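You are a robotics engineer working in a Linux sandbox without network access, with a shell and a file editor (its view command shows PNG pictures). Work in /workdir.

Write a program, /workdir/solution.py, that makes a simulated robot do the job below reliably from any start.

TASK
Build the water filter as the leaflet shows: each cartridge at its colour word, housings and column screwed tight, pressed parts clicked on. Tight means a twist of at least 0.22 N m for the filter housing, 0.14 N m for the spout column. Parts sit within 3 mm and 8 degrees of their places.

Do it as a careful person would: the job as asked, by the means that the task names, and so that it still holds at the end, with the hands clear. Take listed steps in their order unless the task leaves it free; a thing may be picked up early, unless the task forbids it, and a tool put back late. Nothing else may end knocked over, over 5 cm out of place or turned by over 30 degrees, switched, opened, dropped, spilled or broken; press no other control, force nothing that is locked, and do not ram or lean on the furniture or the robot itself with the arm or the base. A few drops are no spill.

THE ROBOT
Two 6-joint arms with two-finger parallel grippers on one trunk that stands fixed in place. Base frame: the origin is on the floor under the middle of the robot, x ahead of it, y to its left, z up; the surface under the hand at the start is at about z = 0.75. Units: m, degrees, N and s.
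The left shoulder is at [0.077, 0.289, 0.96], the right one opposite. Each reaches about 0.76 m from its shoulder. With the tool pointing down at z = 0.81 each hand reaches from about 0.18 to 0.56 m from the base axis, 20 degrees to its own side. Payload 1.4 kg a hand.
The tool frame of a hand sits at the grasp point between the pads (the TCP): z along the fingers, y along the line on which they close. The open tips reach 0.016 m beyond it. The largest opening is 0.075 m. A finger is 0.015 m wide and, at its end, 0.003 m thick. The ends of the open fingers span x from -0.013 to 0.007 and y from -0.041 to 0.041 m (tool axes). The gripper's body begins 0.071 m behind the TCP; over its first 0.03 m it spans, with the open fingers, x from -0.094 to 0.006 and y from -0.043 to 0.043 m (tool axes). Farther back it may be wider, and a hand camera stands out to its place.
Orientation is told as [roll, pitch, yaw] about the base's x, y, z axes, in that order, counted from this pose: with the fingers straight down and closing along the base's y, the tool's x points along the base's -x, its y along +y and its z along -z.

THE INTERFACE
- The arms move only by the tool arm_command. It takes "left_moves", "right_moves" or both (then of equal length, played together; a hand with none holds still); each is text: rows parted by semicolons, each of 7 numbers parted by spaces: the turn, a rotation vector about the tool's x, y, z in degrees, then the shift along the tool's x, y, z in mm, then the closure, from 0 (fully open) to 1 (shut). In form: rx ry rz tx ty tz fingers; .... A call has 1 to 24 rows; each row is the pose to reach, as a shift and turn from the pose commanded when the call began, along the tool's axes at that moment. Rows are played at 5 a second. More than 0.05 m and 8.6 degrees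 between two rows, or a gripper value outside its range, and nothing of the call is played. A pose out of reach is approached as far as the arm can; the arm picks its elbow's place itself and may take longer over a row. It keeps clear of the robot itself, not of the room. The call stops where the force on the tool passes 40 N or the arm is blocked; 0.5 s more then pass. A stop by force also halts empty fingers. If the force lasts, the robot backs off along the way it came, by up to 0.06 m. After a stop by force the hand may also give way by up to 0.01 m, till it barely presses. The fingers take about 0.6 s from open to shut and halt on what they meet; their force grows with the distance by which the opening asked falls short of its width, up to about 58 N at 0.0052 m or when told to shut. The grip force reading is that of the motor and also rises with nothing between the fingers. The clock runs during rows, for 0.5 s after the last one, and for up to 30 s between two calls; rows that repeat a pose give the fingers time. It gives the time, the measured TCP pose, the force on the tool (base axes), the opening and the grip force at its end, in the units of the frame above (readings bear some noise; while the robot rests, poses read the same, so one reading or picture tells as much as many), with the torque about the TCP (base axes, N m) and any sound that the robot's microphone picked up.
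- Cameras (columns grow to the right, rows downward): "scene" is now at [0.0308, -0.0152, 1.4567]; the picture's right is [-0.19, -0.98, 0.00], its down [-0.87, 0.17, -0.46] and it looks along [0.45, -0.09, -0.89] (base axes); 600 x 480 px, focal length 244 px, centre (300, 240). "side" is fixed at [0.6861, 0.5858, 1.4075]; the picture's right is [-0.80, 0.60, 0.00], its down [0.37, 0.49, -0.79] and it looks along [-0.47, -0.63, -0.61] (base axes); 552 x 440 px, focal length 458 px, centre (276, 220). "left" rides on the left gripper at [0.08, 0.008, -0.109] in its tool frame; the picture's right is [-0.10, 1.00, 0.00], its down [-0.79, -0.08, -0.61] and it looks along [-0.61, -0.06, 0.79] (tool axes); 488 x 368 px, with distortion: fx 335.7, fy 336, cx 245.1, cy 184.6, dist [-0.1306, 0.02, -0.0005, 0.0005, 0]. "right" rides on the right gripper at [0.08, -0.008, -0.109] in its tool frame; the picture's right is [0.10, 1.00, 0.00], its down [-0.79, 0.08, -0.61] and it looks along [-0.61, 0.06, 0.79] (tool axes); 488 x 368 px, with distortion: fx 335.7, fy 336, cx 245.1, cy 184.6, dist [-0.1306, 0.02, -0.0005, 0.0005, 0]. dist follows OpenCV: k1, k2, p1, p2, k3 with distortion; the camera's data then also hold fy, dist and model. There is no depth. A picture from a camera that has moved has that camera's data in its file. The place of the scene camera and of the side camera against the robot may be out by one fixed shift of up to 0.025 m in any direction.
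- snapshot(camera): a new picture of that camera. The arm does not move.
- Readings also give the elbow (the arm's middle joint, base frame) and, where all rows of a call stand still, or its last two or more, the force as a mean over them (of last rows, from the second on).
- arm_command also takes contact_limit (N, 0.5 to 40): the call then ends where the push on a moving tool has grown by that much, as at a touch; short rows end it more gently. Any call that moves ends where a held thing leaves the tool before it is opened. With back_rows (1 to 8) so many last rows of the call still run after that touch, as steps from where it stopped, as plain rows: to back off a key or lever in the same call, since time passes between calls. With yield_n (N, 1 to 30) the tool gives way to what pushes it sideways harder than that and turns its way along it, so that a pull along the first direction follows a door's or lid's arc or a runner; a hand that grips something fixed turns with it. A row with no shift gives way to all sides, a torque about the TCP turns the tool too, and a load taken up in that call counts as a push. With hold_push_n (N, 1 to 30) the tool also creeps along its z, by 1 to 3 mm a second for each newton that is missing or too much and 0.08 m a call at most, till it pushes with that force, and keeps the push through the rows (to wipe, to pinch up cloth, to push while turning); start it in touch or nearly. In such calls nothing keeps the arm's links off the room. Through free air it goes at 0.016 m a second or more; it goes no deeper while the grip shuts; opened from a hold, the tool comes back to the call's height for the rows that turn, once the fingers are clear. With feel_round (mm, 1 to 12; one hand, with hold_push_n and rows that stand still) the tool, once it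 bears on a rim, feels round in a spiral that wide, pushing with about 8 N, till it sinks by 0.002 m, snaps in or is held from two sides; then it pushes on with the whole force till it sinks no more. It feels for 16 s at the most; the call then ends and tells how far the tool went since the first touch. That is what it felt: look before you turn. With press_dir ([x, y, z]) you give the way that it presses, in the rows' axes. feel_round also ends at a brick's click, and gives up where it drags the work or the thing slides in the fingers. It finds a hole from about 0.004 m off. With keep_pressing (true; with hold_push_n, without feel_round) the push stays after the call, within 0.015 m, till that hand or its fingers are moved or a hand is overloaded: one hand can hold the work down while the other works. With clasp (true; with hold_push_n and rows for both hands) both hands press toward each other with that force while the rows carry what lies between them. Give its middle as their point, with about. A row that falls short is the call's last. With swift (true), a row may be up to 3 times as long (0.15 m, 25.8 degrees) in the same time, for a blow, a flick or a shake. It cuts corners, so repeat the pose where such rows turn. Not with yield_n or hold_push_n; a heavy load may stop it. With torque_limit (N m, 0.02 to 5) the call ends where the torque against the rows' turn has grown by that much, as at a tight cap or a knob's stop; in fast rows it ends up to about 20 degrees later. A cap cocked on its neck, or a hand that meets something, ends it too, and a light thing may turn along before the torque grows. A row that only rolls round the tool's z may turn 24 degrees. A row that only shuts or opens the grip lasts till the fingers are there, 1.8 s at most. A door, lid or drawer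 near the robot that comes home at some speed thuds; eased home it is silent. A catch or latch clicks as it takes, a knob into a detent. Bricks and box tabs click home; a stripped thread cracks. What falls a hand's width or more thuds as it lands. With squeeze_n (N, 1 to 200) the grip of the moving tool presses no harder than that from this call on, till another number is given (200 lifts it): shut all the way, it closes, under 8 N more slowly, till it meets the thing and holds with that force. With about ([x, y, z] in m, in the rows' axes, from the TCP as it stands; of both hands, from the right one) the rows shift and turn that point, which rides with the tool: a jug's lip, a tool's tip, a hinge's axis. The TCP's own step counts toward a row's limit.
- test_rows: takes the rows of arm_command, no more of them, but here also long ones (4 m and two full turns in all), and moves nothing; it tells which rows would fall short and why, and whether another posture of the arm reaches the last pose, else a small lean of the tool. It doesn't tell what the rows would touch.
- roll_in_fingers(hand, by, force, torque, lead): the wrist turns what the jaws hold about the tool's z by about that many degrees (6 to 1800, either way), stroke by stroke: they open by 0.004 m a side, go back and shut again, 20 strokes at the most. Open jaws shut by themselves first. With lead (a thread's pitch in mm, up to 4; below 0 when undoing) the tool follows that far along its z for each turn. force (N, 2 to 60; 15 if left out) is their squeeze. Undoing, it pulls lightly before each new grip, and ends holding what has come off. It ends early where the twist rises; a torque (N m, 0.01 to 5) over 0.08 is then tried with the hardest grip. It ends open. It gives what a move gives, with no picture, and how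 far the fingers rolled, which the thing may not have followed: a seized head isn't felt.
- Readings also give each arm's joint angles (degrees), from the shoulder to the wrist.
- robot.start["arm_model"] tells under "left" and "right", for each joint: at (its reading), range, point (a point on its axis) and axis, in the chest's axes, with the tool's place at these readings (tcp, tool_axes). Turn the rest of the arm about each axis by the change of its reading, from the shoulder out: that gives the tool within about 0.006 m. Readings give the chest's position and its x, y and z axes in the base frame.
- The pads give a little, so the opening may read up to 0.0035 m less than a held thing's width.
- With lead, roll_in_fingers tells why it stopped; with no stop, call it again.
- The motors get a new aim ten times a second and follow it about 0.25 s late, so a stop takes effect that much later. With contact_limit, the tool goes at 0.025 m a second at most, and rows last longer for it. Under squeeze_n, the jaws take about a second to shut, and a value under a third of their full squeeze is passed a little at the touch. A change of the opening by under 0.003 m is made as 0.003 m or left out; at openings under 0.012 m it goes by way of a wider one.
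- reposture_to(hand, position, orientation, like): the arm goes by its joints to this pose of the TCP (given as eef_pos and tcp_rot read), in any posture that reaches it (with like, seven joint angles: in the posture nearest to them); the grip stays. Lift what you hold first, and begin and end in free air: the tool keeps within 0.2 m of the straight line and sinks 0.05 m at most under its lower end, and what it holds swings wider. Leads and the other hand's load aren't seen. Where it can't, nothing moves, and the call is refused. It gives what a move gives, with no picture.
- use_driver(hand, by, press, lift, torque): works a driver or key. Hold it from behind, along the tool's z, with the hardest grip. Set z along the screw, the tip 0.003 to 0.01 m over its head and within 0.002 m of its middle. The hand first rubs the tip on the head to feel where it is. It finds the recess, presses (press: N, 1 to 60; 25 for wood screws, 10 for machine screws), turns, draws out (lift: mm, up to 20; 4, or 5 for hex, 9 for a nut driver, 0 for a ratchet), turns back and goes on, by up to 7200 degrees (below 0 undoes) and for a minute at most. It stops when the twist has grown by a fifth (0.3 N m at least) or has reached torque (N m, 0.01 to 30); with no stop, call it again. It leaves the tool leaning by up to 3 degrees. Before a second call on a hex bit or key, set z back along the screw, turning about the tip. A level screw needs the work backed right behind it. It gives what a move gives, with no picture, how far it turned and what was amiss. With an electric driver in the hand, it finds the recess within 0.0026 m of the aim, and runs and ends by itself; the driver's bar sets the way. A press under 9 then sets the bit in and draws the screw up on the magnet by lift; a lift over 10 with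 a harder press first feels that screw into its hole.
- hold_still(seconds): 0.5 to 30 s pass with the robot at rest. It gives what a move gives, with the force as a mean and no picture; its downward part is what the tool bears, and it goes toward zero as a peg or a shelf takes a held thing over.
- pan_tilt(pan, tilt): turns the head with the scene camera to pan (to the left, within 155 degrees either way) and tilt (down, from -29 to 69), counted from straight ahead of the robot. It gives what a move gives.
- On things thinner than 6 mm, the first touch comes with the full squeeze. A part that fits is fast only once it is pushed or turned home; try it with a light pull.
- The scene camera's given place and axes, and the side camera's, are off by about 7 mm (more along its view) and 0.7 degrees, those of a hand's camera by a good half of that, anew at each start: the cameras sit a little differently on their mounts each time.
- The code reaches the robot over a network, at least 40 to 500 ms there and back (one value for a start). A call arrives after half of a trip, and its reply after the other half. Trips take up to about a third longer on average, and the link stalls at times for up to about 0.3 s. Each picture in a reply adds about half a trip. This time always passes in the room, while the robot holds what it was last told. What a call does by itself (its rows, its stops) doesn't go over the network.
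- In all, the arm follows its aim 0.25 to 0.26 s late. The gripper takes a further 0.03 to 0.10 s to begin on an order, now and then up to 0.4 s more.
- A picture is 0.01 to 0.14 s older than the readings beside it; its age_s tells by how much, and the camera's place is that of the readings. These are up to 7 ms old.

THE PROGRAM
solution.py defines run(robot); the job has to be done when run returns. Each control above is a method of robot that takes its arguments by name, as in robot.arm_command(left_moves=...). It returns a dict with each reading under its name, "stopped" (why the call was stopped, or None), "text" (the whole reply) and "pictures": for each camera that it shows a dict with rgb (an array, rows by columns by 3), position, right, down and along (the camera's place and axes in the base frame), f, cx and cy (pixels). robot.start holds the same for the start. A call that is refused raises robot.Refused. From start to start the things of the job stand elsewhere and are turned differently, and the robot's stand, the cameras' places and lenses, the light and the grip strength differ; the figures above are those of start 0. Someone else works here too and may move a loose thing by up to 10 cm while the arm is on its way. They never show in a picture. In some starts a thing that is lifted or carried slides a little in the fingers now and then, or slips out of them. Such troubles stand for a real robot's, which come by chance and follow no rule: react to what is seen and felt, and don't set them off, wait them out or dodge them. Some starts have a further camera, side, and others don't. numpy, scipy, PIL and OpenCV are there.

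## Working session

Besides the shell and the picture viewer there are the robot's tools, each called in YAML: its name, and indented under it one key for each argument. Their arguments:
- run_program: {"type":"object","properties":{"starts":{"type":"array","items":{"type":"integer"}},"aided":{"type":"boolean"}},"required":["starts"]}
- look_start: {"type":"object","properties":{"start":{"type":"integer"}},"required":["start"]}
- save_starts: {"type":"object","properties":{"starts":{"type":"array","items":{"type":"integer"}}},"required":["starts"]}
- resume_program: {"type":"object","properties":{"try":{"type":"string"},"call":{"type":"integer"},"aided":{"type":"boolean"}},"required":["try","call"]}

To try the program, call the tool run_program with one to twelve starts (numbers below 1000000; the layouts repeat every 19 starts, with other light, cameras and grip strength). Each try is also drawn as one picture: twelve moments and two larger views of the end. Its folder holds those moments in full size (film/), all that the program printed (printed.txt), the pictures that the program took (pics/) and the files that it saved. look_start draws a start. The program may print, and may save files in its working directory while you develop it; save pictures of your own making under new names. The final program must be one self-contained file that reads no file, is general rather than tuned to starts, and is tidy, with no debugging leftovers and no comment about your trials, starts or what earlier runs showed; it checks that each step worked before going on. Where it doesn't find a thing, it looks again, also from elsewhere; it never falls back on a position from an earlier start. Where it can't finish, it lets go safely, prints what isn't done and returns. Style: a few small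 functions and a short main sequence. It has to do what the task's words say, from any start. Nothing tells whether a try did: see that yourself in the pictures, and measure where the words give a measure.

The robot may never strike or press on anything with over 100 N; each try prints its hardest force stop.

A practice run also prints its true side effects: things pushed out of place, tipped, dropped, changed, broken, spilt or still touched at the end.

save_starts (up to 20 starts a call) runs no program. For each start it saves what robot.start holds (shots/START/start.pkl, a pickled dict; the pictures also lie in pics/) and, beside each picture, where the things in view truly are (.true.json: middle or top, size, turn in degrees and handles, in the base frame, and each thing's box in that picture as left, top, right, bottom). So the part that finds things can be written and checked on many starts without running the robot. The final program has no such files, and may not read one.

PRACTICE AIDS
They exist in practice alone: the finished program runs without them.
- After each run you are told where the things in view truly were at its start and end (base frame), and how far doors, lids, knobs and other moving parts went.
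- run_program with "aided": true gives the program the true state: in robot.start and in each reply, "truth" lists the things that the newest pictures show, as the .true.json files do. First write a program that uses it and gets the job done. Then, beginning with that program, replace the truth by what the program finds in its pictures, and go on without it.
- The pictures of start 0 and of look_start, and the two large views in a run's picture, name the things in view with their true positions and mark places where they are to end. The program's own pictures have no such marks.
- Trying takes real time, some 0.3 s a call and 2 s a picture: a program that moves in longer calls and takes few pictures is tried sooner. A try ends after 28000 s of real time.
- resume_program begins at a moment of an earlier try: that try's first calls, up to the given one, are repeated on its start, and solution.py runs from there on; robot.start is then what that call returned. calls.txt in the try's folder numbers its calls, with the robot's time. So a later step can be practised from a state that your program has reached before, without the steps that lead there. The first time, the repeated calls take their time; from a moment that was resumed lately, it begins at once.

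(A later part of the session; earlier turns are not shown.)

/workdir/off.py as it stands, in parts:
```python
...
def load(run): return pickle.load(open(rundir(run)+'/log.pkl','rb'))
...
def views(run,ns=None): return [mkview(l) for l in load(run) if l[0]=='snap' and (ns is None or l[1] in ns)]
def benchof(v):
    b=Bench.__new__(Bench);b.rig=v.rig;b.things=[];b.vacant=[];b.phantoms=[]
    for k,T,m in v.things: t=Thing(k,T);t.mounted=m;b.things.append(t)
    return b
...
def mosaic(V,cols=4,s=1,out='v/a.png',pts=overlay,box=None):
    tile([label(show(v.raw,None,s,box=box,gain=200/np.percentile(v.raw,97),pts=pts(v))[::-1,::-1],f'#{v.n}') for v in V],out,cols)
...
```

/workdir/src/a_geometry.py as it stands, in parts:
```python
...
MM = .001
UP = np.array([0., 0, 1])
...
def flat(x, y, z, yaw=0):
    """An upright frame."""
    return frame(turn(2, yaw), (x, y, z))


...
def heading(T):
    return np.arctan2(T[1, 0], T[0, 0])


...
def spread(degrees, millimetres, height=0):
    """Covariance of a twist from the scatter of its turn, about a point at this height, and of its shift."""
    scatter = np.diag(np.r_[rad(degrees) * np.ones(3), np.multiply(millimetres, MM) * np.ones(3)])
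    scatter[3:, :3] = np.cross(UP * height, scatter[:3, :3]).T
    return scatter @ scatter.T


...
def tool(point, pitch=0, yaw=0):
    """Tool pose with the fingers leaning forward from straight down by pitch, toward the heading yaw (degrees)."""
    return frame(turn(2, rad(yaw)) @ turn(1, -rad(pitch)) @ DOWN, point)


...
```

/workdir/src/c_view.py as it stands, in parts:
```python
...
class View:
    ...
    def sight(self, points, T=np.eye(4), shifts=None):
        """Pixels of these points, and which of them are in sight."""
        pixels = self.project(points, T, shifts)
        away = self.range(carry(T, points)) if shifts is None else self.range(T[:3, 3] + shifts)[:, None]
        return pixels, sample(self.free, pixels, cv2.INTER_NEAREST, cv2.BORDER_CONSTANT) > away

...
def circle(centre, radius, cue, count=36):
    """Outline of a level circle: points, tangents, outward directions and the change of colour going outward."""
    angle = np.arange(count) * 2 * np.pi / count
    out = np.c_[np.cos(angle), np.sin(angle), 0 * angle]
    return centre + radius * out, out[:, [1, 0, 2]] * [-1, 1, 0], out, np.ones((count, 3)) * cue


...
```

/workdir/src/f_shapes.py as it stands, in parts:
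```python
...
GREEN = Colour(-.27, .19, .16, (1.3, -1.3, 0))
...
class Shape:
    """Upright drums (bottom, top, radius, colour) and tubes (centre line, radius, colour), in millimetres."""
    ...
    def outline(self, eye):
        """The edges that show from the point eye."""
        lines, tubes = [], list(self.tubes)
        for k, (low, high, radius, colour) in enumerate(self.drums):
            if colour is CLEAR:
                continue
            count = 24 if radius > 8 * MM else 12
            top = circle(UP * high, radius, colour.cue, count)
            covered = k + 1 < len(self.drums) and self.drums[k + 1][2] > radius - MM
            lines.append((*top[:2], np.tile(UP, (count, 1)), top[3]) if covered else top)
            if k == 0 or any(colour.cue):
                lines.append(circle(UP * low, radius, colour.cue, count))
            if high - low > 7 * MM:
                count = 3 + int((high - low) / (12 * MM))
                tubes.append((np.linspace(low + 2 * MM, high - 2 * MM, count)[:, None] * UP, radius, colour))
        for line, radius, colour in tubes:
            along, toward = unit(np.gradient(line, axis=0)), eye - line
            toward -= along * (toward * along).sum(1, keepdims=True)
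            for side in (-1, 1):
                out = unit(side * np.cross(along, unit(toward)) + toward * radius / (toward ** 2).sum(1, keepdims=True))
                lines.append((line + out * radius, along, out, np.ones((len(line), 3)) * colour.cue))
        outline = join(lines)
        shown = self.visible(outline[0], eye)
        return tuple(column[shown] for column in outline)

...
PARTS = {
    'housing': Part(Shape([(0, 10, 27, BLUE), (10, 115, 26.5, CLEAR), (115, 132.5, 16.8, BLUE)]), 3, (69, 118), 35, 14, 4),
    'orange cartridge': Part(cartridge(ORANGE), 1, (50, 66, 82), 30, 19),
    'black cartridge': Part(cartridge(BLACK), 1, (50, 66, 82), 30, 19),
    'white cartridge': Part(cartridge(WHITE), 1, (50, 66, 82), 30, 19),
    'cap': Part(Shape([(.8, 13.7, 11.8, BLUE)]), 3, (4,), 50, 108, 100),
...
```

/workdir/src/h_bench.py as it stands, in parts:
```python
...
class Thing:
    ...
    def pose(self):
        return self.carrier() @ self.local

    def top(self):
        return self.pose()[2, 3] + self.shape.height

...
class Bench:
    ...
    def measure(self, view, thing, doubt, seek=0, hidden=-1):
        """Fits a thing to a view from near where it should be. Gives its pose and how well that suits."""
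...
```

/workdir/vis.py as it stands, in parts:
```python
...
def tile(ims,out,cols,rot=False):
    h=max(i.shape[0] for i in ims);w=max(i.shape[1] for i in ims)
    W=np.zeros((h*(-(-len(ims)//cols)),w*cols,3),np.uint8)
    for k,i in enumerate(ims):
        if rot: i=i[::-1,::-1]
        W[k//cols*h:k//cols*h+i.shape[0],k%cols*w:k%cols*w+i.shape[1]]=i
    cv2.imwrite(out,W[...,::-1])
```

View /workdir/runs/022_start4/film.png

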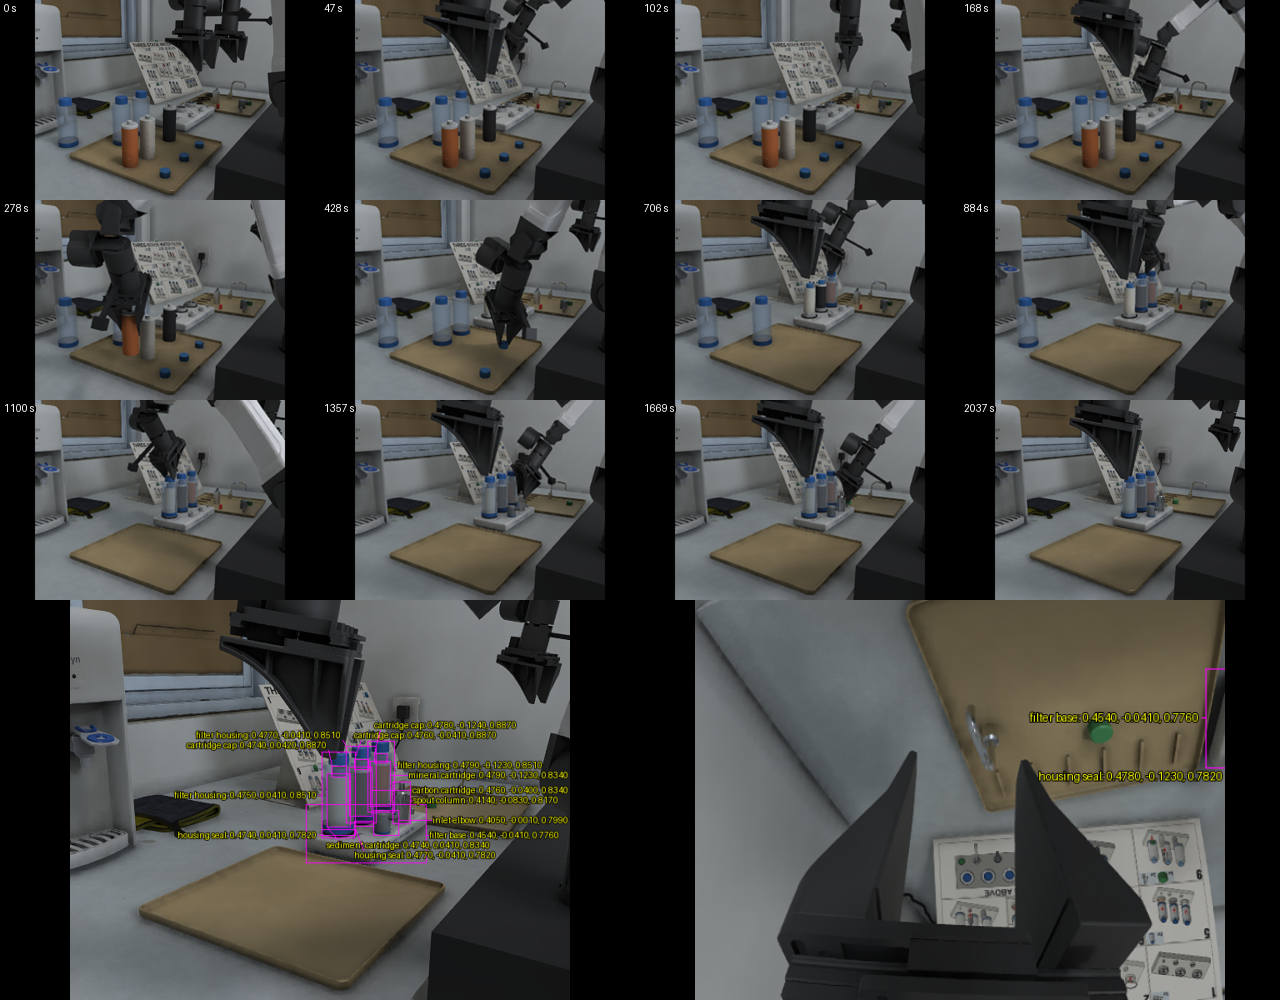

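```bash
cd /workdir; sed -n '152,181p;288,315p' runs/022_start4/dev.txt | cut -c1-200; python3 - <<'E'
import pickle
L=pickle.load(open('/workdir/runs/022_start4/log.pkl','rb'))
for l in L:
    if l[0]=='call' and 300<=l[1]<=350:
        k,r=l[3],l[4];side='left' if 'left_moves' in k else 'right';rows=k[side+'_moves'].split(';')
        if l[1]<312 or l[1]>336: print(l[1],r['time_s'],len(rows),{a:b for a,b in k.items() if 'moves' not in a} or '',r[side+'_tcp_rot'],r[side+'_ft_force'],r[side+'_ft_torque'],r[side+'_width'],(r['stopped'] or '')[:200])
E
```

```text
MARK 274 t=503 step 10 housing cpu 11
  plan housing [501. 166. 753.] 2.6 right direct p48 y47 p48 y38 level 69
    #277 fit housing  q 0.45 seen 0.59 [-0.   0.1  0. ] [-0.7  2.3 -0.3] z 752.7
    #280 fit housing  q 0.28 seen 0.32 [0.  0.  0.2] [-0.9  0.5  2.1] z 755.1
   at grasp [ 0.2  0.4  0.2  5.3 -1.7  2.7]
   width 52.0 of 53.0
    #285 fit housing held q 0.51 seen 0.45 [1.1 1.1 0. ] [-1.5  0.4  3. ] z 904.5
    base False [0. 0. 0.]
    #285 fit orange ca  q 0.00 seen 0.00 [ 0.  0. -0.] [0. 0. 0.] z 780.0
    base True [-0.1  0.3 -0.3]
    #289 fit housing held q 0.54 seen 0.45 [-0.2  0.1  0. ] [-0.3 -0.8  0.5] z 902.6
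    base False [-0.  0.  0.]
    #289 fit orange ca  q 0.00 seen 0.00 [ 0.  0. -0.] [0. 0. 0.] z 780.0
     peck tries 2 miss [-0.7  0.6] depth -2.6
    thread height 12.3 lift 1.5
  strokes right p27 y93 140 level 118
    base True [-0.   0.3  0.1]
    #302 fit housing  q 0.55 seen 0.59 [ 0.1 -0.2  0. ] [ 1.1  0.3 -2.3] z 790.7
    stroke False 0..140 turned 140 False [-0.1, 0.02, 0.06] [ 0.4  0.7 -2.7] 
    stroke False 0..140 turned 280 False [0.26, -0.12, 0.05] [ 1.  -0.5  0.2] 
    stroke False 0..140 turned 420 False [0.03, -0.09, 0.03] [ 0.1 -0.4 -0.2] 
    stroke False 0..140 turned 560 False [-0.08, 0.07, 0.04] [1.7 0.1 0.3] 
    stroke False 0..140 turned 700 False [0.1, -0.11, 0.05] [0.7 0.2 0. ] 
    stroke False 0..140 turned 840 False [0.17, -0.08, -0.03] [-0.  -0.9 -0.5] 
    stroke False 0..140 turned 980 False [0.27, -0.25, -0.02] [ 1.4  1.1 -0.6] 
    stroke False 0..64 turned 1043 True [0.16, 0.05, -0.1] [ 0.6 -2.1  0.6] 
    stroke True 55..56 turned 1044 True [0.12, 0.07, -0.04] [ 0.2 -0.7  0.5] 
    base True [-0.1 -0.3  0.6]
    #350 fit housing  q 0.54 seen 0.60 [ 0.3 -0.8 -0. ] [ 0.3  0.1 -1.6] z 782.4
MARK 350 t=717 step 11 housing cpu 13
MARK 566 t=1247 step 16 column cpu 22
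  plan column [ 444. -316.  753.] 1.7 right direct p34 y-2 p34 y32 level 34
    #568 fit column  q 0.48 seen 0.81 [-0. -0. -0.] [-9.   8.2  0. ] z 753.0
  plan column [ 435. -308.  753.] 1.7 right direct p34 y-1 p34 y32 level 34
    #570 fit column  q 0.50 seen 0.84 [-0.  -0.1  0. ] [ 0.6  1.1 -0.1] z 752.9
    #573 fit column  q 0.58 seen 1.00 [-0.   0.2 -0. ] [ 1.6 -0.3 -1.2] z 751.8
   at grasp [-0.   0.4 -0.2  2.5  0.4 -0.9]
   width 29.1 of 30.0
    #577 fit column held q 0.23 seen 0.83 [-0.4  0.3 -0. ] [-0.4 -0.3  0.6] z 809.3
    base True [ 0.  -0.4 -0.7]
     peck tries 3 miss [-0.  -0.9] depth 1.3
     peck tries 1 miss [0.7 0. ] depth 6.7
    thread height 4.1 lift 1.2
  strokes right p41 y62 120 level 42
    base False [0. 0. 0.]
    #594 fit column  q 0.46 seen 0.81 [-0.1 -0.   0. ] [ 0.4 -0.5 -1.3] z 784.7
    stroke False 0..120 turned 120 False [-0.09, 0.02, 0.02] [-1.9 -0.4  0. ] snap
    stroke False 0..120 turned 240 False [0.06, -0.06, 0.02] [-3.7 -1.4  0.6] snap
    stroke False 0..120 turned 360 False [0.01, -0.06, 0.03] [-3.5 -1.3  0.9] snap
    stroke False 0..120 turned 480 False [0.08, 0.01, 0.05] [-2.2  0.9  0.1] snap
    stroke False 0..120 turned 600 False [0.03, -0.06, -0.01] [-2.9 -1.2  0.5] snap
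    stroke False 0..120 turned 720 False [-0.02, 0.03, 0.06] [-2.7 -0.2 -0.2] snap
    stroke False 0..120 turned 840 False [0.05, -0.01, 0.04] [-2.6  0.  -0.2] snap
    stroke False 0..120 turned 960 False [0.02, 0.0, 0.02] [-2.2 -0.6 -0.1] snap
    stroke False 0..66 turned 1026 True [0.18, -0.01, -0.13] [-0.7 -0.3  0.3] snap
    stroke True 45..48 turned 1029 True [-0.02, 0.05, -0.11] [-1.   2.1 -1.4] snap
    base False [0. 0. 0.]
    #647 fit column  q 0.49 seen 0.81 [-0.4 -0.   0. ] [ 0.1 -0.2 -0.3] z 779.7
300 563.7 24  [-0.9, -26.5, 88.4] [-1.4, 0.1, -0.4] [-0.04, 0.0, -0.04] 0.0518 
301 565.2 4  [-0.7, -28.9, 95.5] [-3.6, -1.3, -1.0] [0.04, -0.02, 0.0] 0.0518 
303 567.4 6  [-0.4, -28.9, 95.4] [1.1, -0.3, 0.9] [-0.02, 0.01, 0.0] 0.0518 
304 568.4 2  [-0.4, -29.0, 95.3] [-0.3, 1.0, 0.3] [-0.03, 0.0, 0.02] 0.0518 
305 571.7 7 {'squeeze_n': 20} [-0.5, -29.1, 95.3] [-3.2, -0.7, -0.6] [-0.02, 0.08, 0.01] 0.033 
306 576.8 22 {'torque_limit': 0.15} [-0.7, -24.4, -44.4] [0.3, -1.0, -0.9] [-0.1, 0.02, 0.06] 0.033 
307 577.8 2  [-0.6, -24.4, -44.4] [1.6, 1.1, 1.3] [-0.06, 0.09, 0.06] 0.033 
308 579.3 3  [-0.7, -24.4, -44.4] [-0.2, 1.4, 0.3] [-0.04, 0.04, 0.0] 0.051 
309 584.2 21  [-1.0, -28.9, 95.6] [-2.5, -0.1, -1.5] [-0.03, 0.0, 0.01] 0.051 
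310 587.4 7 {'squeeze_n': 20} [-0.6, -29.4, 95.6] [-1.2, -0.1, 1.0] [-0.07, 0.06, 0.01] 0.0333 
311 595.8 22 {'torque_limit': 0.15} [-0.3, -24.5, -44.8] [-2.6, -2.5, -0.5] [0.26, -0.12, 0.05] 0.0331 
337 690.7 2  [-0.6, -24.3, -44.4] [-3.2, -2.0, 0.5] [0.14, -0.12, 0.08] 0.033 
338 692.2 3  [-0.5, -24.2, -44.6] [0.5, 0.7, 0.4] [-0.05, -0.02, 0.01] 0.051 
339 697.1 21  [-0.5, -29.5, 95.4] [-1.6, -0.2, -0.8] [0.0, -0.02, -0.01] 0.051 
340 700.6 7 {'squeeze_n': 20} [-0.2, -29.6, 95.4] [-0.7, 0.1, 0.0] [0.03, 0.01, 0.01] 0.0331 
341 705.1 22 {'torque_limit': 0.15} [1.2, -27.7, 31.8] [2.3, -0.1, 0.1] [0.16, 0.05, -0.1] 0.033 stopped in row 11 (right hand): the torque grew by the amount asked; the commanded pose is now the measured one
342 706.1 2  [1.2, -27.7, 31.8] [0.9, -0.9, -0.3] [0.02, 0.02, -0.09] 0.033 
343 707.6 3  [1.1, -27.6, 31.9] [-0.9, 0.0, 0.1] [0.0, -0.02, -0.03] 0.051 
344 708.9 3  [0.8, -27.5, 41.0] [-1.2, 0.1, 0.8] [-0.01, -0.04, 0.06] 0.051 
345 711.5 7 {'squeeze_n': 45} [0.8, -27.2, 41.2] [-0.4, -0.3, 0.4] [0.01, 0.04, 0.01] 0.0326 
346 712.8 23 {'torque_limit': 0.33} [0.7, -27.6, 39.8] [-0.6, -0.1, -0.6] [0.12, 0.07, -0.04] 0.0326 stopped in row 3 (right hand): the torque grew by the amount asked; the commanded pose is now the measured one
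347 713.8 2  [0.7, -27.6, 39.7] [0.3, -0.3, 0.3] [0.1, 0.07, 0.0] 0.0326 
348 715.5 4  [0.7, -27.6, 39.8] [-0.6, -0.5, 0.4] [-0.04, 0.04, -0.01] 0.0506 
349 717.1 5  [0.7, -27.5, 39.8] [-0.4, -0.5, -0.7] [0.02, -0.04, 0.01] 0.0506 
```

```bash
cd /workdir; sed -n '87,130p' runs/022_start4/dev.txt | cut -c1-170; cat runs/022_start4/printed.txt | head; python3 - <<'E'
import pickle
L=pickle.load(open('/workdir/runs/022_start4/log.pkl','rb'))
s=[l for l in L if l[0]=='snap'][-1]
seen={}
for l in L:
    if l[0]=='snap':
        for t in l[3]['truth']:
            if 'cap' in t['name'] or 'elbow' in t['name'] or 'strain' in t['name'] or 'limit' in t['name'] or 'column' in t['name'] or 'cartr' in t['name']:
                k=(t['name'],tuple(t['foot_top_z']))
                if k not in seen: seen[k]=l[1]
print(seen)
E
ls runs/*/pics | grep -c png; ls v
```

```text
MARK 196 t=367 step 7 cap cpu 8
  plan cap [306. 166. 753.] 0.0 right direct p20 y62 p20 y23 level 4
    #199 fit cap  q 0.65 seen 1.00 [-0.  -0.1 -0. ] [-3.9 -0.1  0.3] z 753.3
    #202 fit cap  q 0.72 seen 1.00 [-0.  -0.1 -0. ] [ 1.2 -0.3 -0.1] z 752.9
   at grasp [ 0.1 -0.1 -0.1  0.4 -0.2 -0.3]
   width 21.6 of 23.6
    #206 fit cap held q 0.48 seen 0.55 [0.2 0.5 0. ] [ 1.5  0.7 -0.6] z 901.4
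    base True [-0.1  0.6 -0.5]
    #206 fit orange ca  q 0.47 seen 0.74 [-0.3 -0.   0. ] [ 1.1 -0.2 -0.8] z 779.2
     peck tries 2 miss [-0.2  0.2] depth 8.2
    push 3 -2.0  [-0.1, -0.8, 5.3]
    push 8 -2.9  [1.3, -0.1, 11.5]
    push 13 -3.7  [-0.3, -0.8, 14.2]
    push 18 -4.8  [0.5, -0.3, 20.3]
    push 22 -7.2  [-1.0, -0.5, 22.9]
    push 26 -12.0  [-0.2, 0.6, 28.2]
    push 30 -13.0  [-0.2, 0.0, 33.2]
    eased [ 0.1 -0.6 -0.1  1.2  0.1 -1.8]
    base True [ 0.  -0.3  0.2]
    #221 fit cap  q 0.68 seen 1.00 [-0.4 -0.1 -0. ] [ 0.4 -1.  -1.2] z 878.8
MARK 221 t=413 step 8 cap cpu 9
  plan cap [306. 256. 753.] 0.5 left direct p27 y-40 p27 y-39 level 4
    #224 fit cap  q 0.69 seen 1.00 [-0. -0.  0.] [-2.6  0.6  0.9] z 753.9
    #227 fit cap  q 0.65 seen 1.00 [ 0.  -0.1  0. ] [0.8 0.2 0.4] z 753.4
   at grasp [ 0.1 -0.1  0.4 -0.7 -1.6 -0. ]
   width 21.4 of 23.6
    #231 fit cap held q 0.55 seen 0.59 [ 0.3 -2.1  0. ] [ 1.6 -1.5 -1.3] z 898.1
    base False [0. 0. 0.]
    #231 fit black car  q 0.51 seen 0.75 [ 0.  -0.1 -0. ] [-1.1 -0.7 -0.3] z 779.7
     peck tries 1 miss [-0.3 -0.1] depth 2.8
     peck tries 1 miss [ 0.3 -0.3] depth 7.2
    push 3 -2.3  [2.5, -0.7, 4.0]
    push 8 -5.0  [-0.7, 1.6, 10.4]
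    push 13 -6.3  [-0.5, 1.6, 15.3]
    push 18 -8.0  [-2.1, 2.5, 20.0]
    push 22 -11.7  [-2.9, 1.8, 24.2]
   #242 451s  stopped in row 4 (left hand): the arm was blocked; the commanded pose is now the measured  
    push 26 -2.4  [-1.4, 0.2, 0.2]
   #243 453s  stopped in row 6 (left hand): the arm was blocked; the commanded pose is now the measured  
    push 30 -2.3  [1.1, 0.2, 3.9]
    eased [ 0.4 -0.3  0.2 -0.5 -0.8 -2.6]
    base True [-0.4  1.4 -1.4]
    #248 fit cap  q 0.65 seen 1.00 [-0.   0.2 -0. ] [ 0.1 -0.2 -1.2] z 878.8
MARK 248 t=459 step 9 cap cpu 10
Stopped: the knob could not be brought to its place. Not mounted: knob, spout
{('sediment cartridge', (0.754, 0.862)): 83, ('cartridge cap', (0.754, 0.768)): 83, ('carbon cartridge', (0.754, 0.862)): 83, ('mineral cartridge', (0.754, 0.862)): 83, ('inlet strainer', (0.754, 0.774)): 83, ('flow limiter', (0.754, 0.774)): 83, ('inlet elbow', (0.754, 0.791)): 83, ('mineral cartridge', (0.81, 0.919)): 147, ('mineral cartridge', (0.825, 0.944)): 149, ('mineral cartridge', (0.808, 0.916)): 151, ('mineral cartridge', (0.78, 0.888)): 159, ('carbon cartridge', (0.81, 0.919)): 168, ('carbon cartridge', (0.78, 0.888)): 179, ('sediment cartridge', (0.813, 0.922)): 188, ('sediment cartridge', (0.78, 0.888)): 196, ('cartridge cap', (0.904, 0.918)): 206, ('cartridge cap', (0.88, 0.894)): 221, ('cartridge cap', (0.901, 0.915)): 231, ('cartridge cap', (0.899, 0.913)): 257, ('inlet strainer', (0.805, 0.826)): 516, ('inlet strainer', (0.78, 0.8)): 526, ('flow limiter', (0.803, 0.823)): 538, ('flow limiter', (0.78, 0.8)): 546, ('inlet elbow', (0.808, 0.846)): 555, ('inlet elbow', (0.78, 0.817)): 566}
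1003
a.png
b.png
```

```bash
cd /workdir; cat > t9.py <<'E'
from off import *
best=[]
for run in ['021_start4','020_start19','020_start20','020_start26','020_start30','020_start33','020_start36','022_start4']:
    for v in views(run):
        if v.side!='right': continue
        P=np.array([[.68,-.3,.88]]);px,seen=v.sight(P)
        d=norm(v.pose[:3,3]-P[0])
        if seen[0] and 40<px[0,1]<330: best.append((d,run,v.n,v))
best.sort(key=lambda b:b[0]);print([b[:3] for b in best[:6]])
mosaic([b[3] for b in best[:4]],2,1.7,pts=lambda v:[])
E
python3 t9.py
```

```text
[(np.float64(0.317619944495675), '020_start19', 32), (np.float64(0.3263594174066836), '020_start33', 29), (np.float64(0.3269976139370902), '020_start36', 29), (np.float64(0.3275410223408887), '020_start26', 29), (np.float64(0.3288337758272493), '020_start30', 30), (np.float64(0.3296559070604858), '021_start4', 27)]
```

View /workdir/v/a.png

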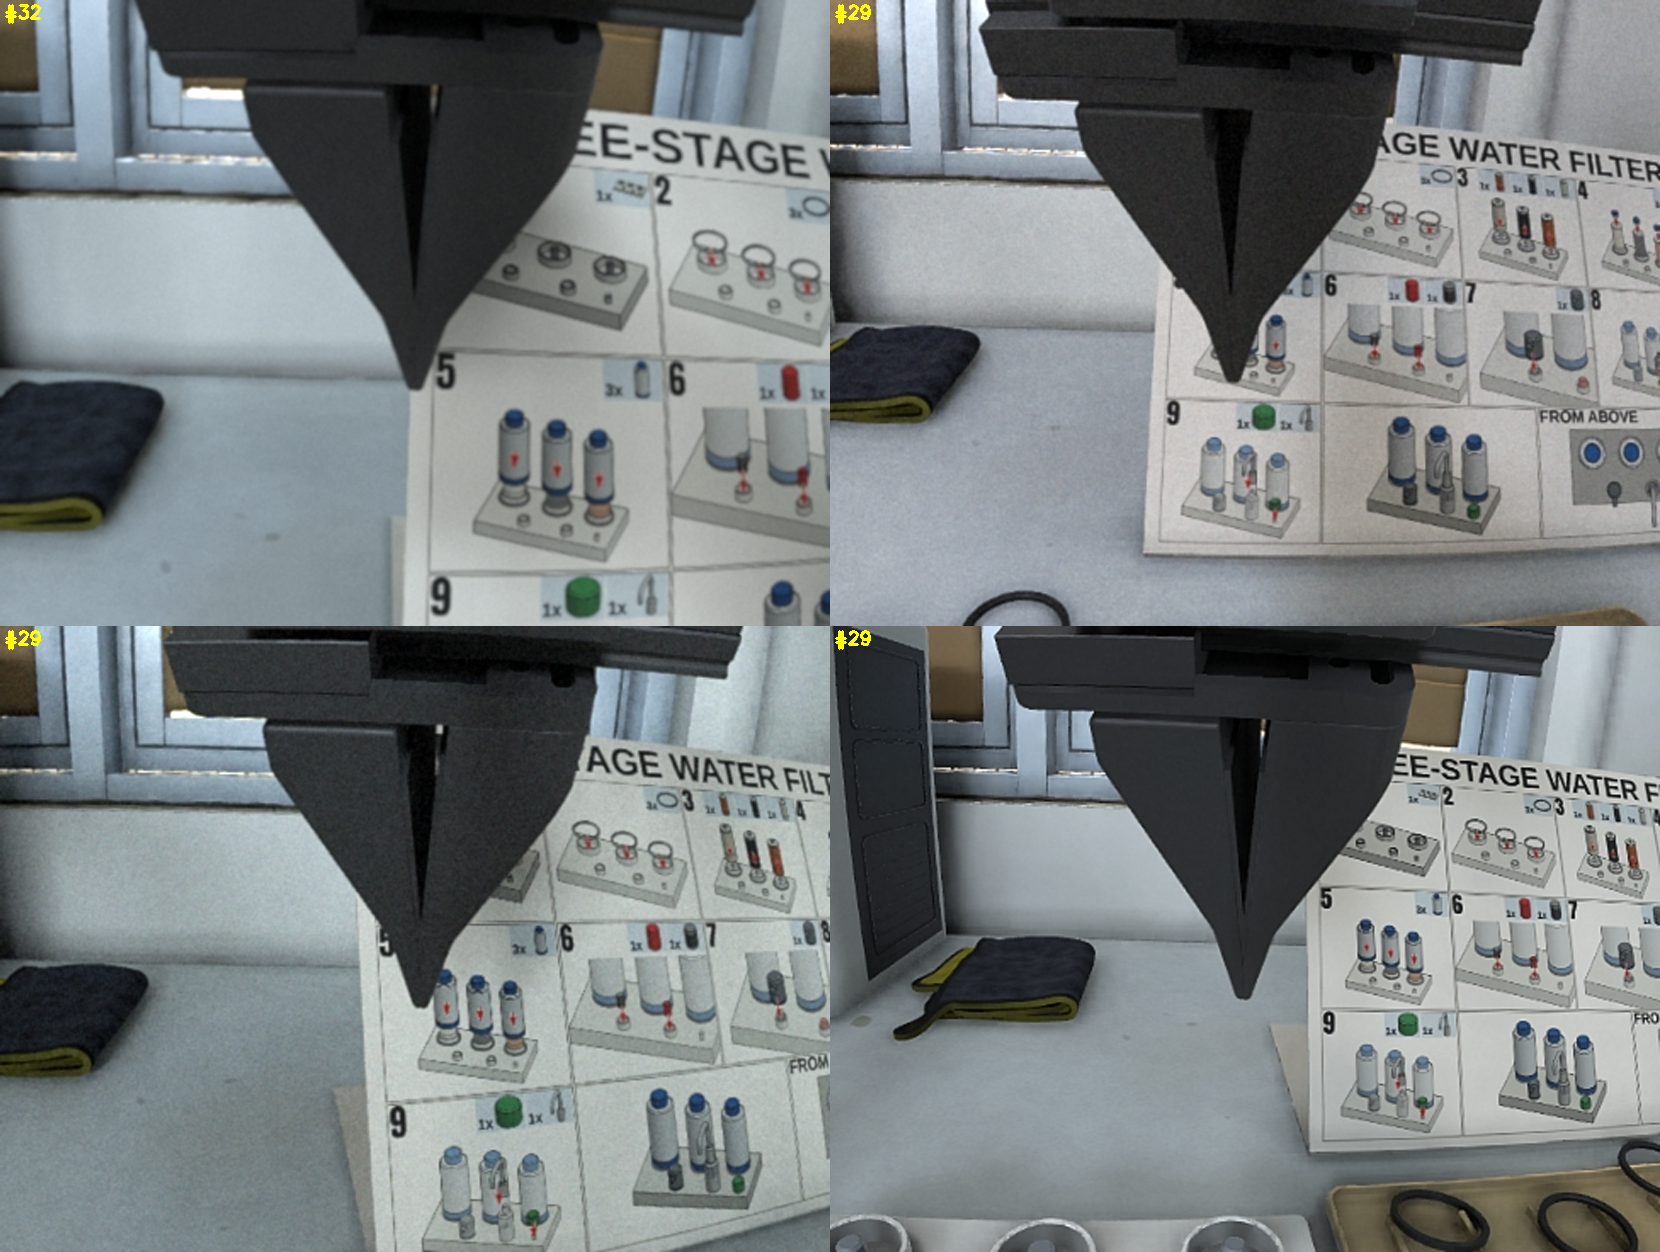

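```bash
cd /workdir; cat > sf.py <<'E'
from off import *
import itertools
fitted=lambda *a:None
def samples(runs,kind):
    out=[]
    for run in runs:
        for v in views(run):
            for k,T0,T,q,pose in v.fits:
                if k==kind and q>.15:
                    w=copy.copy(v);w.pose=pose;out.append((w,T0,T));break
    return out
def trial(S,kind,shape,verbose=False):
    R=[]
    for v,T0,T in S:
        b=benchof(v);held=norm(T[:3,3]-v.tool[:3,3])<.13 and v.width<2*shape.radius+.004
        t=min([t for t in b.things if t.kind==kind],key=lambda t:norm(t.pose()[:3,3]-T[:3,3]));t.shape=shape
        T1=flat(*T[:3,3],heading(T));t.local=T1
        X,q=b.measure(v,t,spread(4,3,.008) if held else spread((.3,.3,8),(5,5,3)))
        tilt=np.degrees((inv(v.tool)@X)[:3,2]@[1,0,0]-(inv(v.tool)@T1)[:3,2]@[1,0,0])
        R.append((v.n,held,q,X[2,3]*1000,tilt))
    R=np.array(R,float);h=R[:,1]>0
    if verbose: print(R.round(2))
    return 'loose q %.2f z %s held q %.2f tilt %s'%(R[~h,2].mean(),R[~h,3].round(1),R[h,2].mean(),R[h,4].round(1))
if __name__=='__main__':
    S=samples(['022_start4'],'knob')
    print(trial(S,'knob',PARTS['knob'].shape))
    for h1,r2,h2 in itertools.product((15,16),(10.5,11.2),(17.2,18)):
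        print(h1,r2,h2,trial(S,'knob',Shape([(0,h1,12.9,GREEN),(h1,h2,r2,GREEN)])))
E
python3 sf.py
```

```text
Traceback (most recent call last):
  File "/workdir/sf.py", line 26, in <module>
    print(trial(S,'knob',PARTS['knob'].shape))
          ~~~~~^^^^^^^^^^^^^^^^^^^^^^^^^^^^^^
  File "/workdir/sf.py", line 15, in trial
    b=benchof(v);held=norm(T[:3,3]-v.tool[:3,3])<.13 and v.width<2*shape.radius+.004
                                                         ^^^^^^^
AttributeError: 'View' object has no attribute 'width'
```

```bash
cd /workdir; sed -i 's/and v.width</and v.hand.width</' sf.py; sed -i 's/^fitted=lambda \*a:None/import off;off.fitted=lambda *a:None/' sf.py; python3 sf.py
```

```text
loose q 0.49 z [757.3 757.5 756.6 755.7 754.1 755.8 754.6] held q 0.41 tilt [ 2.8  3.2  1.5  0.4  1.   3.4  2.4  0.7  0.1  5.   1.  -0.3]
15 10.5 17.2 loose q 0.35 z [758.9 759.  758.3 758.  756.7 757.9 757. ] held q 0.22 tilt [ 3.1  2.4  0.4 -0.8  3.3  2.2  1.4 -0.  -1.2  4.   0.1 -2.1]
15 10.5 18 loose q 0.36 z [757.6 757.5 756.9 756.7 755.5 756.7 755.9] held q 0.21 tilt [ 2.9  1.1 -0.8 -2.4  2.1  1.1 -0.  -1.4 -2.7  1.9 -1.7 -3.1]
15 11.2 17.2 loose q 0.37 z [758.2 758.3 757.7 757.3 756.  757.3 756.4] held q 0.25 tilt [ 3.9  2.1 -0.3 -1.2  2.5  1.7  1.1 -0.5 -1.6  3.7 -0.9 -2. ]
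15 11.2 18 loose q 0.37 z [756.6 756.7 756.4 755.8 754.8 755.8 755.3] held q 0.23 tilt [ 2.7  1.  -1.2 -2.5  1.4  0.2 -0.1 -1.5 -3.3  1.8 -1.7 -4.1]
16 10.5 17.2 loose q 0.34 z [758.3 758.6 757.6 758.  756.3 757.9 756.7] held q 0.22 tilt [ 3.9  2.7  0.4 -1.   4.1  2.5  2.1  0.1 -1.2  4.  -0.2 -1.8]
16 10.5 18 loose q 0.37 z [757.5 757.8 756.8 756.4 755.4 756.6 755.7] held q 0.20 tilt [ 3.   1.3 -0.9 -2.4  1.8  0.7  0.3 -1.1 -2.7  1.8 -1.6 -2.9]
16 11.2 17.2 loose q 0.36 z [757.9 758.  757.1 756.9 755.7 757.1 756. ] held q 0.25 tilt [ 4.3  2.9 -0.3 -0.8  3.1  2.1  1.5  0.1 -1.4  3.5 -0.1 -1.8]
16 11.2 18 loose q 0.38 z [756.7 757.  756.2 755.4 754.5 755.5 755.1] held q 0.22 tilt [ 2.7  1.  -1.4 -2.8  1.4  0.7  0.1 -1.7 -2.9  1.9 -1.9 -4.6]
```

```bash
cd /workdir; python3 - <<'E'
import re
p='src/f_shapes.py';s=open(p).read()
old='''            top = circle(UP * high, radius, colour.cue, count)
            covered = k + 1 < len(self.drums) and self.drums[k + 1][2] > radius - MM
            lines.append((*top[:2], np.tile(UP, (count, 1)), top[3]) if covered else top)
'''
new='''            points, along, out, cue = circle(UP * high, radius, colour.cue, count)
            covered = k + 1 < len(self.drums) and self.drums[k + 1][2] > radius - MM
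            lines.append((points, along, np.tile(UP, (count, 1)), cue) if covered else (points, along, out, cue * (out @ eye < 0)[:, None]))
'''
assert old in s;open(p,'w').write(s.replace(old,new))
E
cat > t9.py <<'E'
from sf import *
S=samples(['022_start4'],'knob')
print(trial(S,'knob',PARTS['knob'].shape))
for h1,r2,h2 in [(15,11,17),(16,11,18),(17,11,19),(16.5,10.8,18.5),(18,11,20),(16,11.5,18)]:
    print(h1,r2,h2,trial(S,'knob',Shape([(0,h1,13,GREEN),(h1,h2,r2,GREEN)])))
E
python3 t9.py
```

```text
loose q 0.49 z [757.  757.2 757.  756.3 754.2 756.  754.2] held q 0.40 tilt [-1.7  0.1  0.5 -0.2 -2.4 -1.2 -1.3 -2.1  0.2  0.1  1.2  0.2]
15 11 17 loose q 0.39 z [757.6 758.2 757.4 757.4 756.5 757.2 756.7] held q 0.30 tilt [-1.1 -2.8  1.8  0.9 -1.7  4.4  4.1  1.   0.1 -1.6  0.7 -0.3]
16 11 18 loose q 0.43 z [756.2 756.7 756.4 755.4 754.8 755.6 755.3] held q 0.31 tilt [-0.8 -2.5 -4.7 -5.9 -1.3 -2.3 -3.1 -2.6 -6.9 -1.3 -5.7 -5.4]
17 11 19 loose q 0.44 z [754.6 754.7 754.7 753.3 752.8 753.5 753.4] held q 0.32 tilt [ 0.2 -1.9 -2.2 -5.1 -0.5 -1.7 -2.  -3.2 -5.9 -0.4 -2.9 -6.7]
16.5 10.8 18.5 loose q 0.44 z [755.7 756.1 755.5 754.7 753.9 754.7 754.5] held q 0.33 tilt [ 0.2 -2.  -4.  -5.3 -0.6 -1.9 -2.5 -4.4 -6.2 -0.7 -5.2 -7. ]
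18 11 20 loose q 0.39 z [753.8 753.6 753.3 751.9 750.9 752.  751.4] held q 0.27 tilt [ 1.6  2.4  1.  -0.1  0.6 -0.1  2.   0.4 -0.3  1.9  0.5 -1.1]
16 11.5 18 loose q 0.41 z [755.6 756.  756.1 754.9 754.3 754.8 754.9] held q 0.29 tilt [-1.1 -2.8 -5.2 -4.7 -1.8 -2.7 -3.3  1.4 -4.6 -1.8 -0.2 -1.7]
```

```bash
cd /workdir; cat lay.py | head -20; python3 - <<'E'
import glob,json,collections
c=collections.Counter()
for d in sorted(glob.glob('/workdir/shots/*')):
    seen={}
    for f in glob.glob(d+'/pics/*.true.json'):
        j=json.load(open(f));j=j if isinstance(j,list) else j.get('things',j)
        for t in j:
            if 'foot_top_z' in t: seen[(t['name'],tuple(t.get('centre',[0])))]=t
    for t in seen.values(): c[(t['name'],tuple(t['foot_top_z']))]+=1
for k,v in sorted(c.items()): print(k,v)
E
```

```text
import json,glob,pickle,numpy as np
for s in range(19):
    T={}
    for f in glob.glob(f'shots/{s}/pics/*.true.json'):
        for t in json.load(open(f))['things']:
            T[(t['name'],tuple(t['centre']))]=t
    st=pickle.load(open(f'shots/{s}/start.pkl','rb'))
    print('S',s,'side' in st['pictures'],st.get('head pan, tilt'),st['left_eef_pos'],st['left_tcp_rot'],st['right_eef_pos'],st['right_tcp_rot'],st['chest position'],st['pictures']['left']['f'],st['pictures']['left']['rgb'].shape)
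    print('    '+' '.join(f"{k[0].split()[0][:4]}{k[0].split()[-1][:3]}({int(k[1][0]*1000)},{int(k[1][1]*1000)}"+(f",y{int(T[k]['yaw'])}" if k[0] in('filter base','inlet elbow') else '')+(f",z{int(k[1][2]*1000)}" if k[0] in('filter base',) else '')+(f",t{T[k]['tilt']}" if T[k]['tilt'] else '')+")" for k in sorted(T)))
('carbon cartridge', (0.754, 0.862)) 19
('cartridge cap', (0.754, 0.768)) 57
('filter base', (0.75, 0.801)) 19
('filter housing', (0.75, 0.883)) 16
('filter housing', (0.754, 0.887)) 41
('flow limiter', (0.754, 0.774)) 19
('housing seal', (0.75, 0.754)) 4
('housing seal', (0.751, 0.773)) 1
('housing seal', (0.752, 0.767)) 5
('housing seal', (0.752, 0.77)) 2
('housing seal', (0.752, 0.771)) 1
('housing seal', (0.752, 0.772)) 3
('housing seal', (0.752, 0.773)) 1
('housing seal', (0.753, 0.767)) 4
('housing seal', (0.753, 0.769)) 1
('housing seal', (0.754, 0.769)) 1
('housing seal', (0.76, 0.767)) 1
('housing seal', (0.761, 0.765)) 25
('housing seal', (0.761, 0.766)) 1
('housing seal', (0.761, 0.767)) 7
('inlet elbow', (0.754, 0.791)) 19
('inlet strainer', (0.754, 0.774)) 17
('mineral cartridge', (0.754, 0.862)) 19
('sediment cartridge', (0.754, 0.862)) 19
('spout column', (0.754, 0.827)) 2
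```

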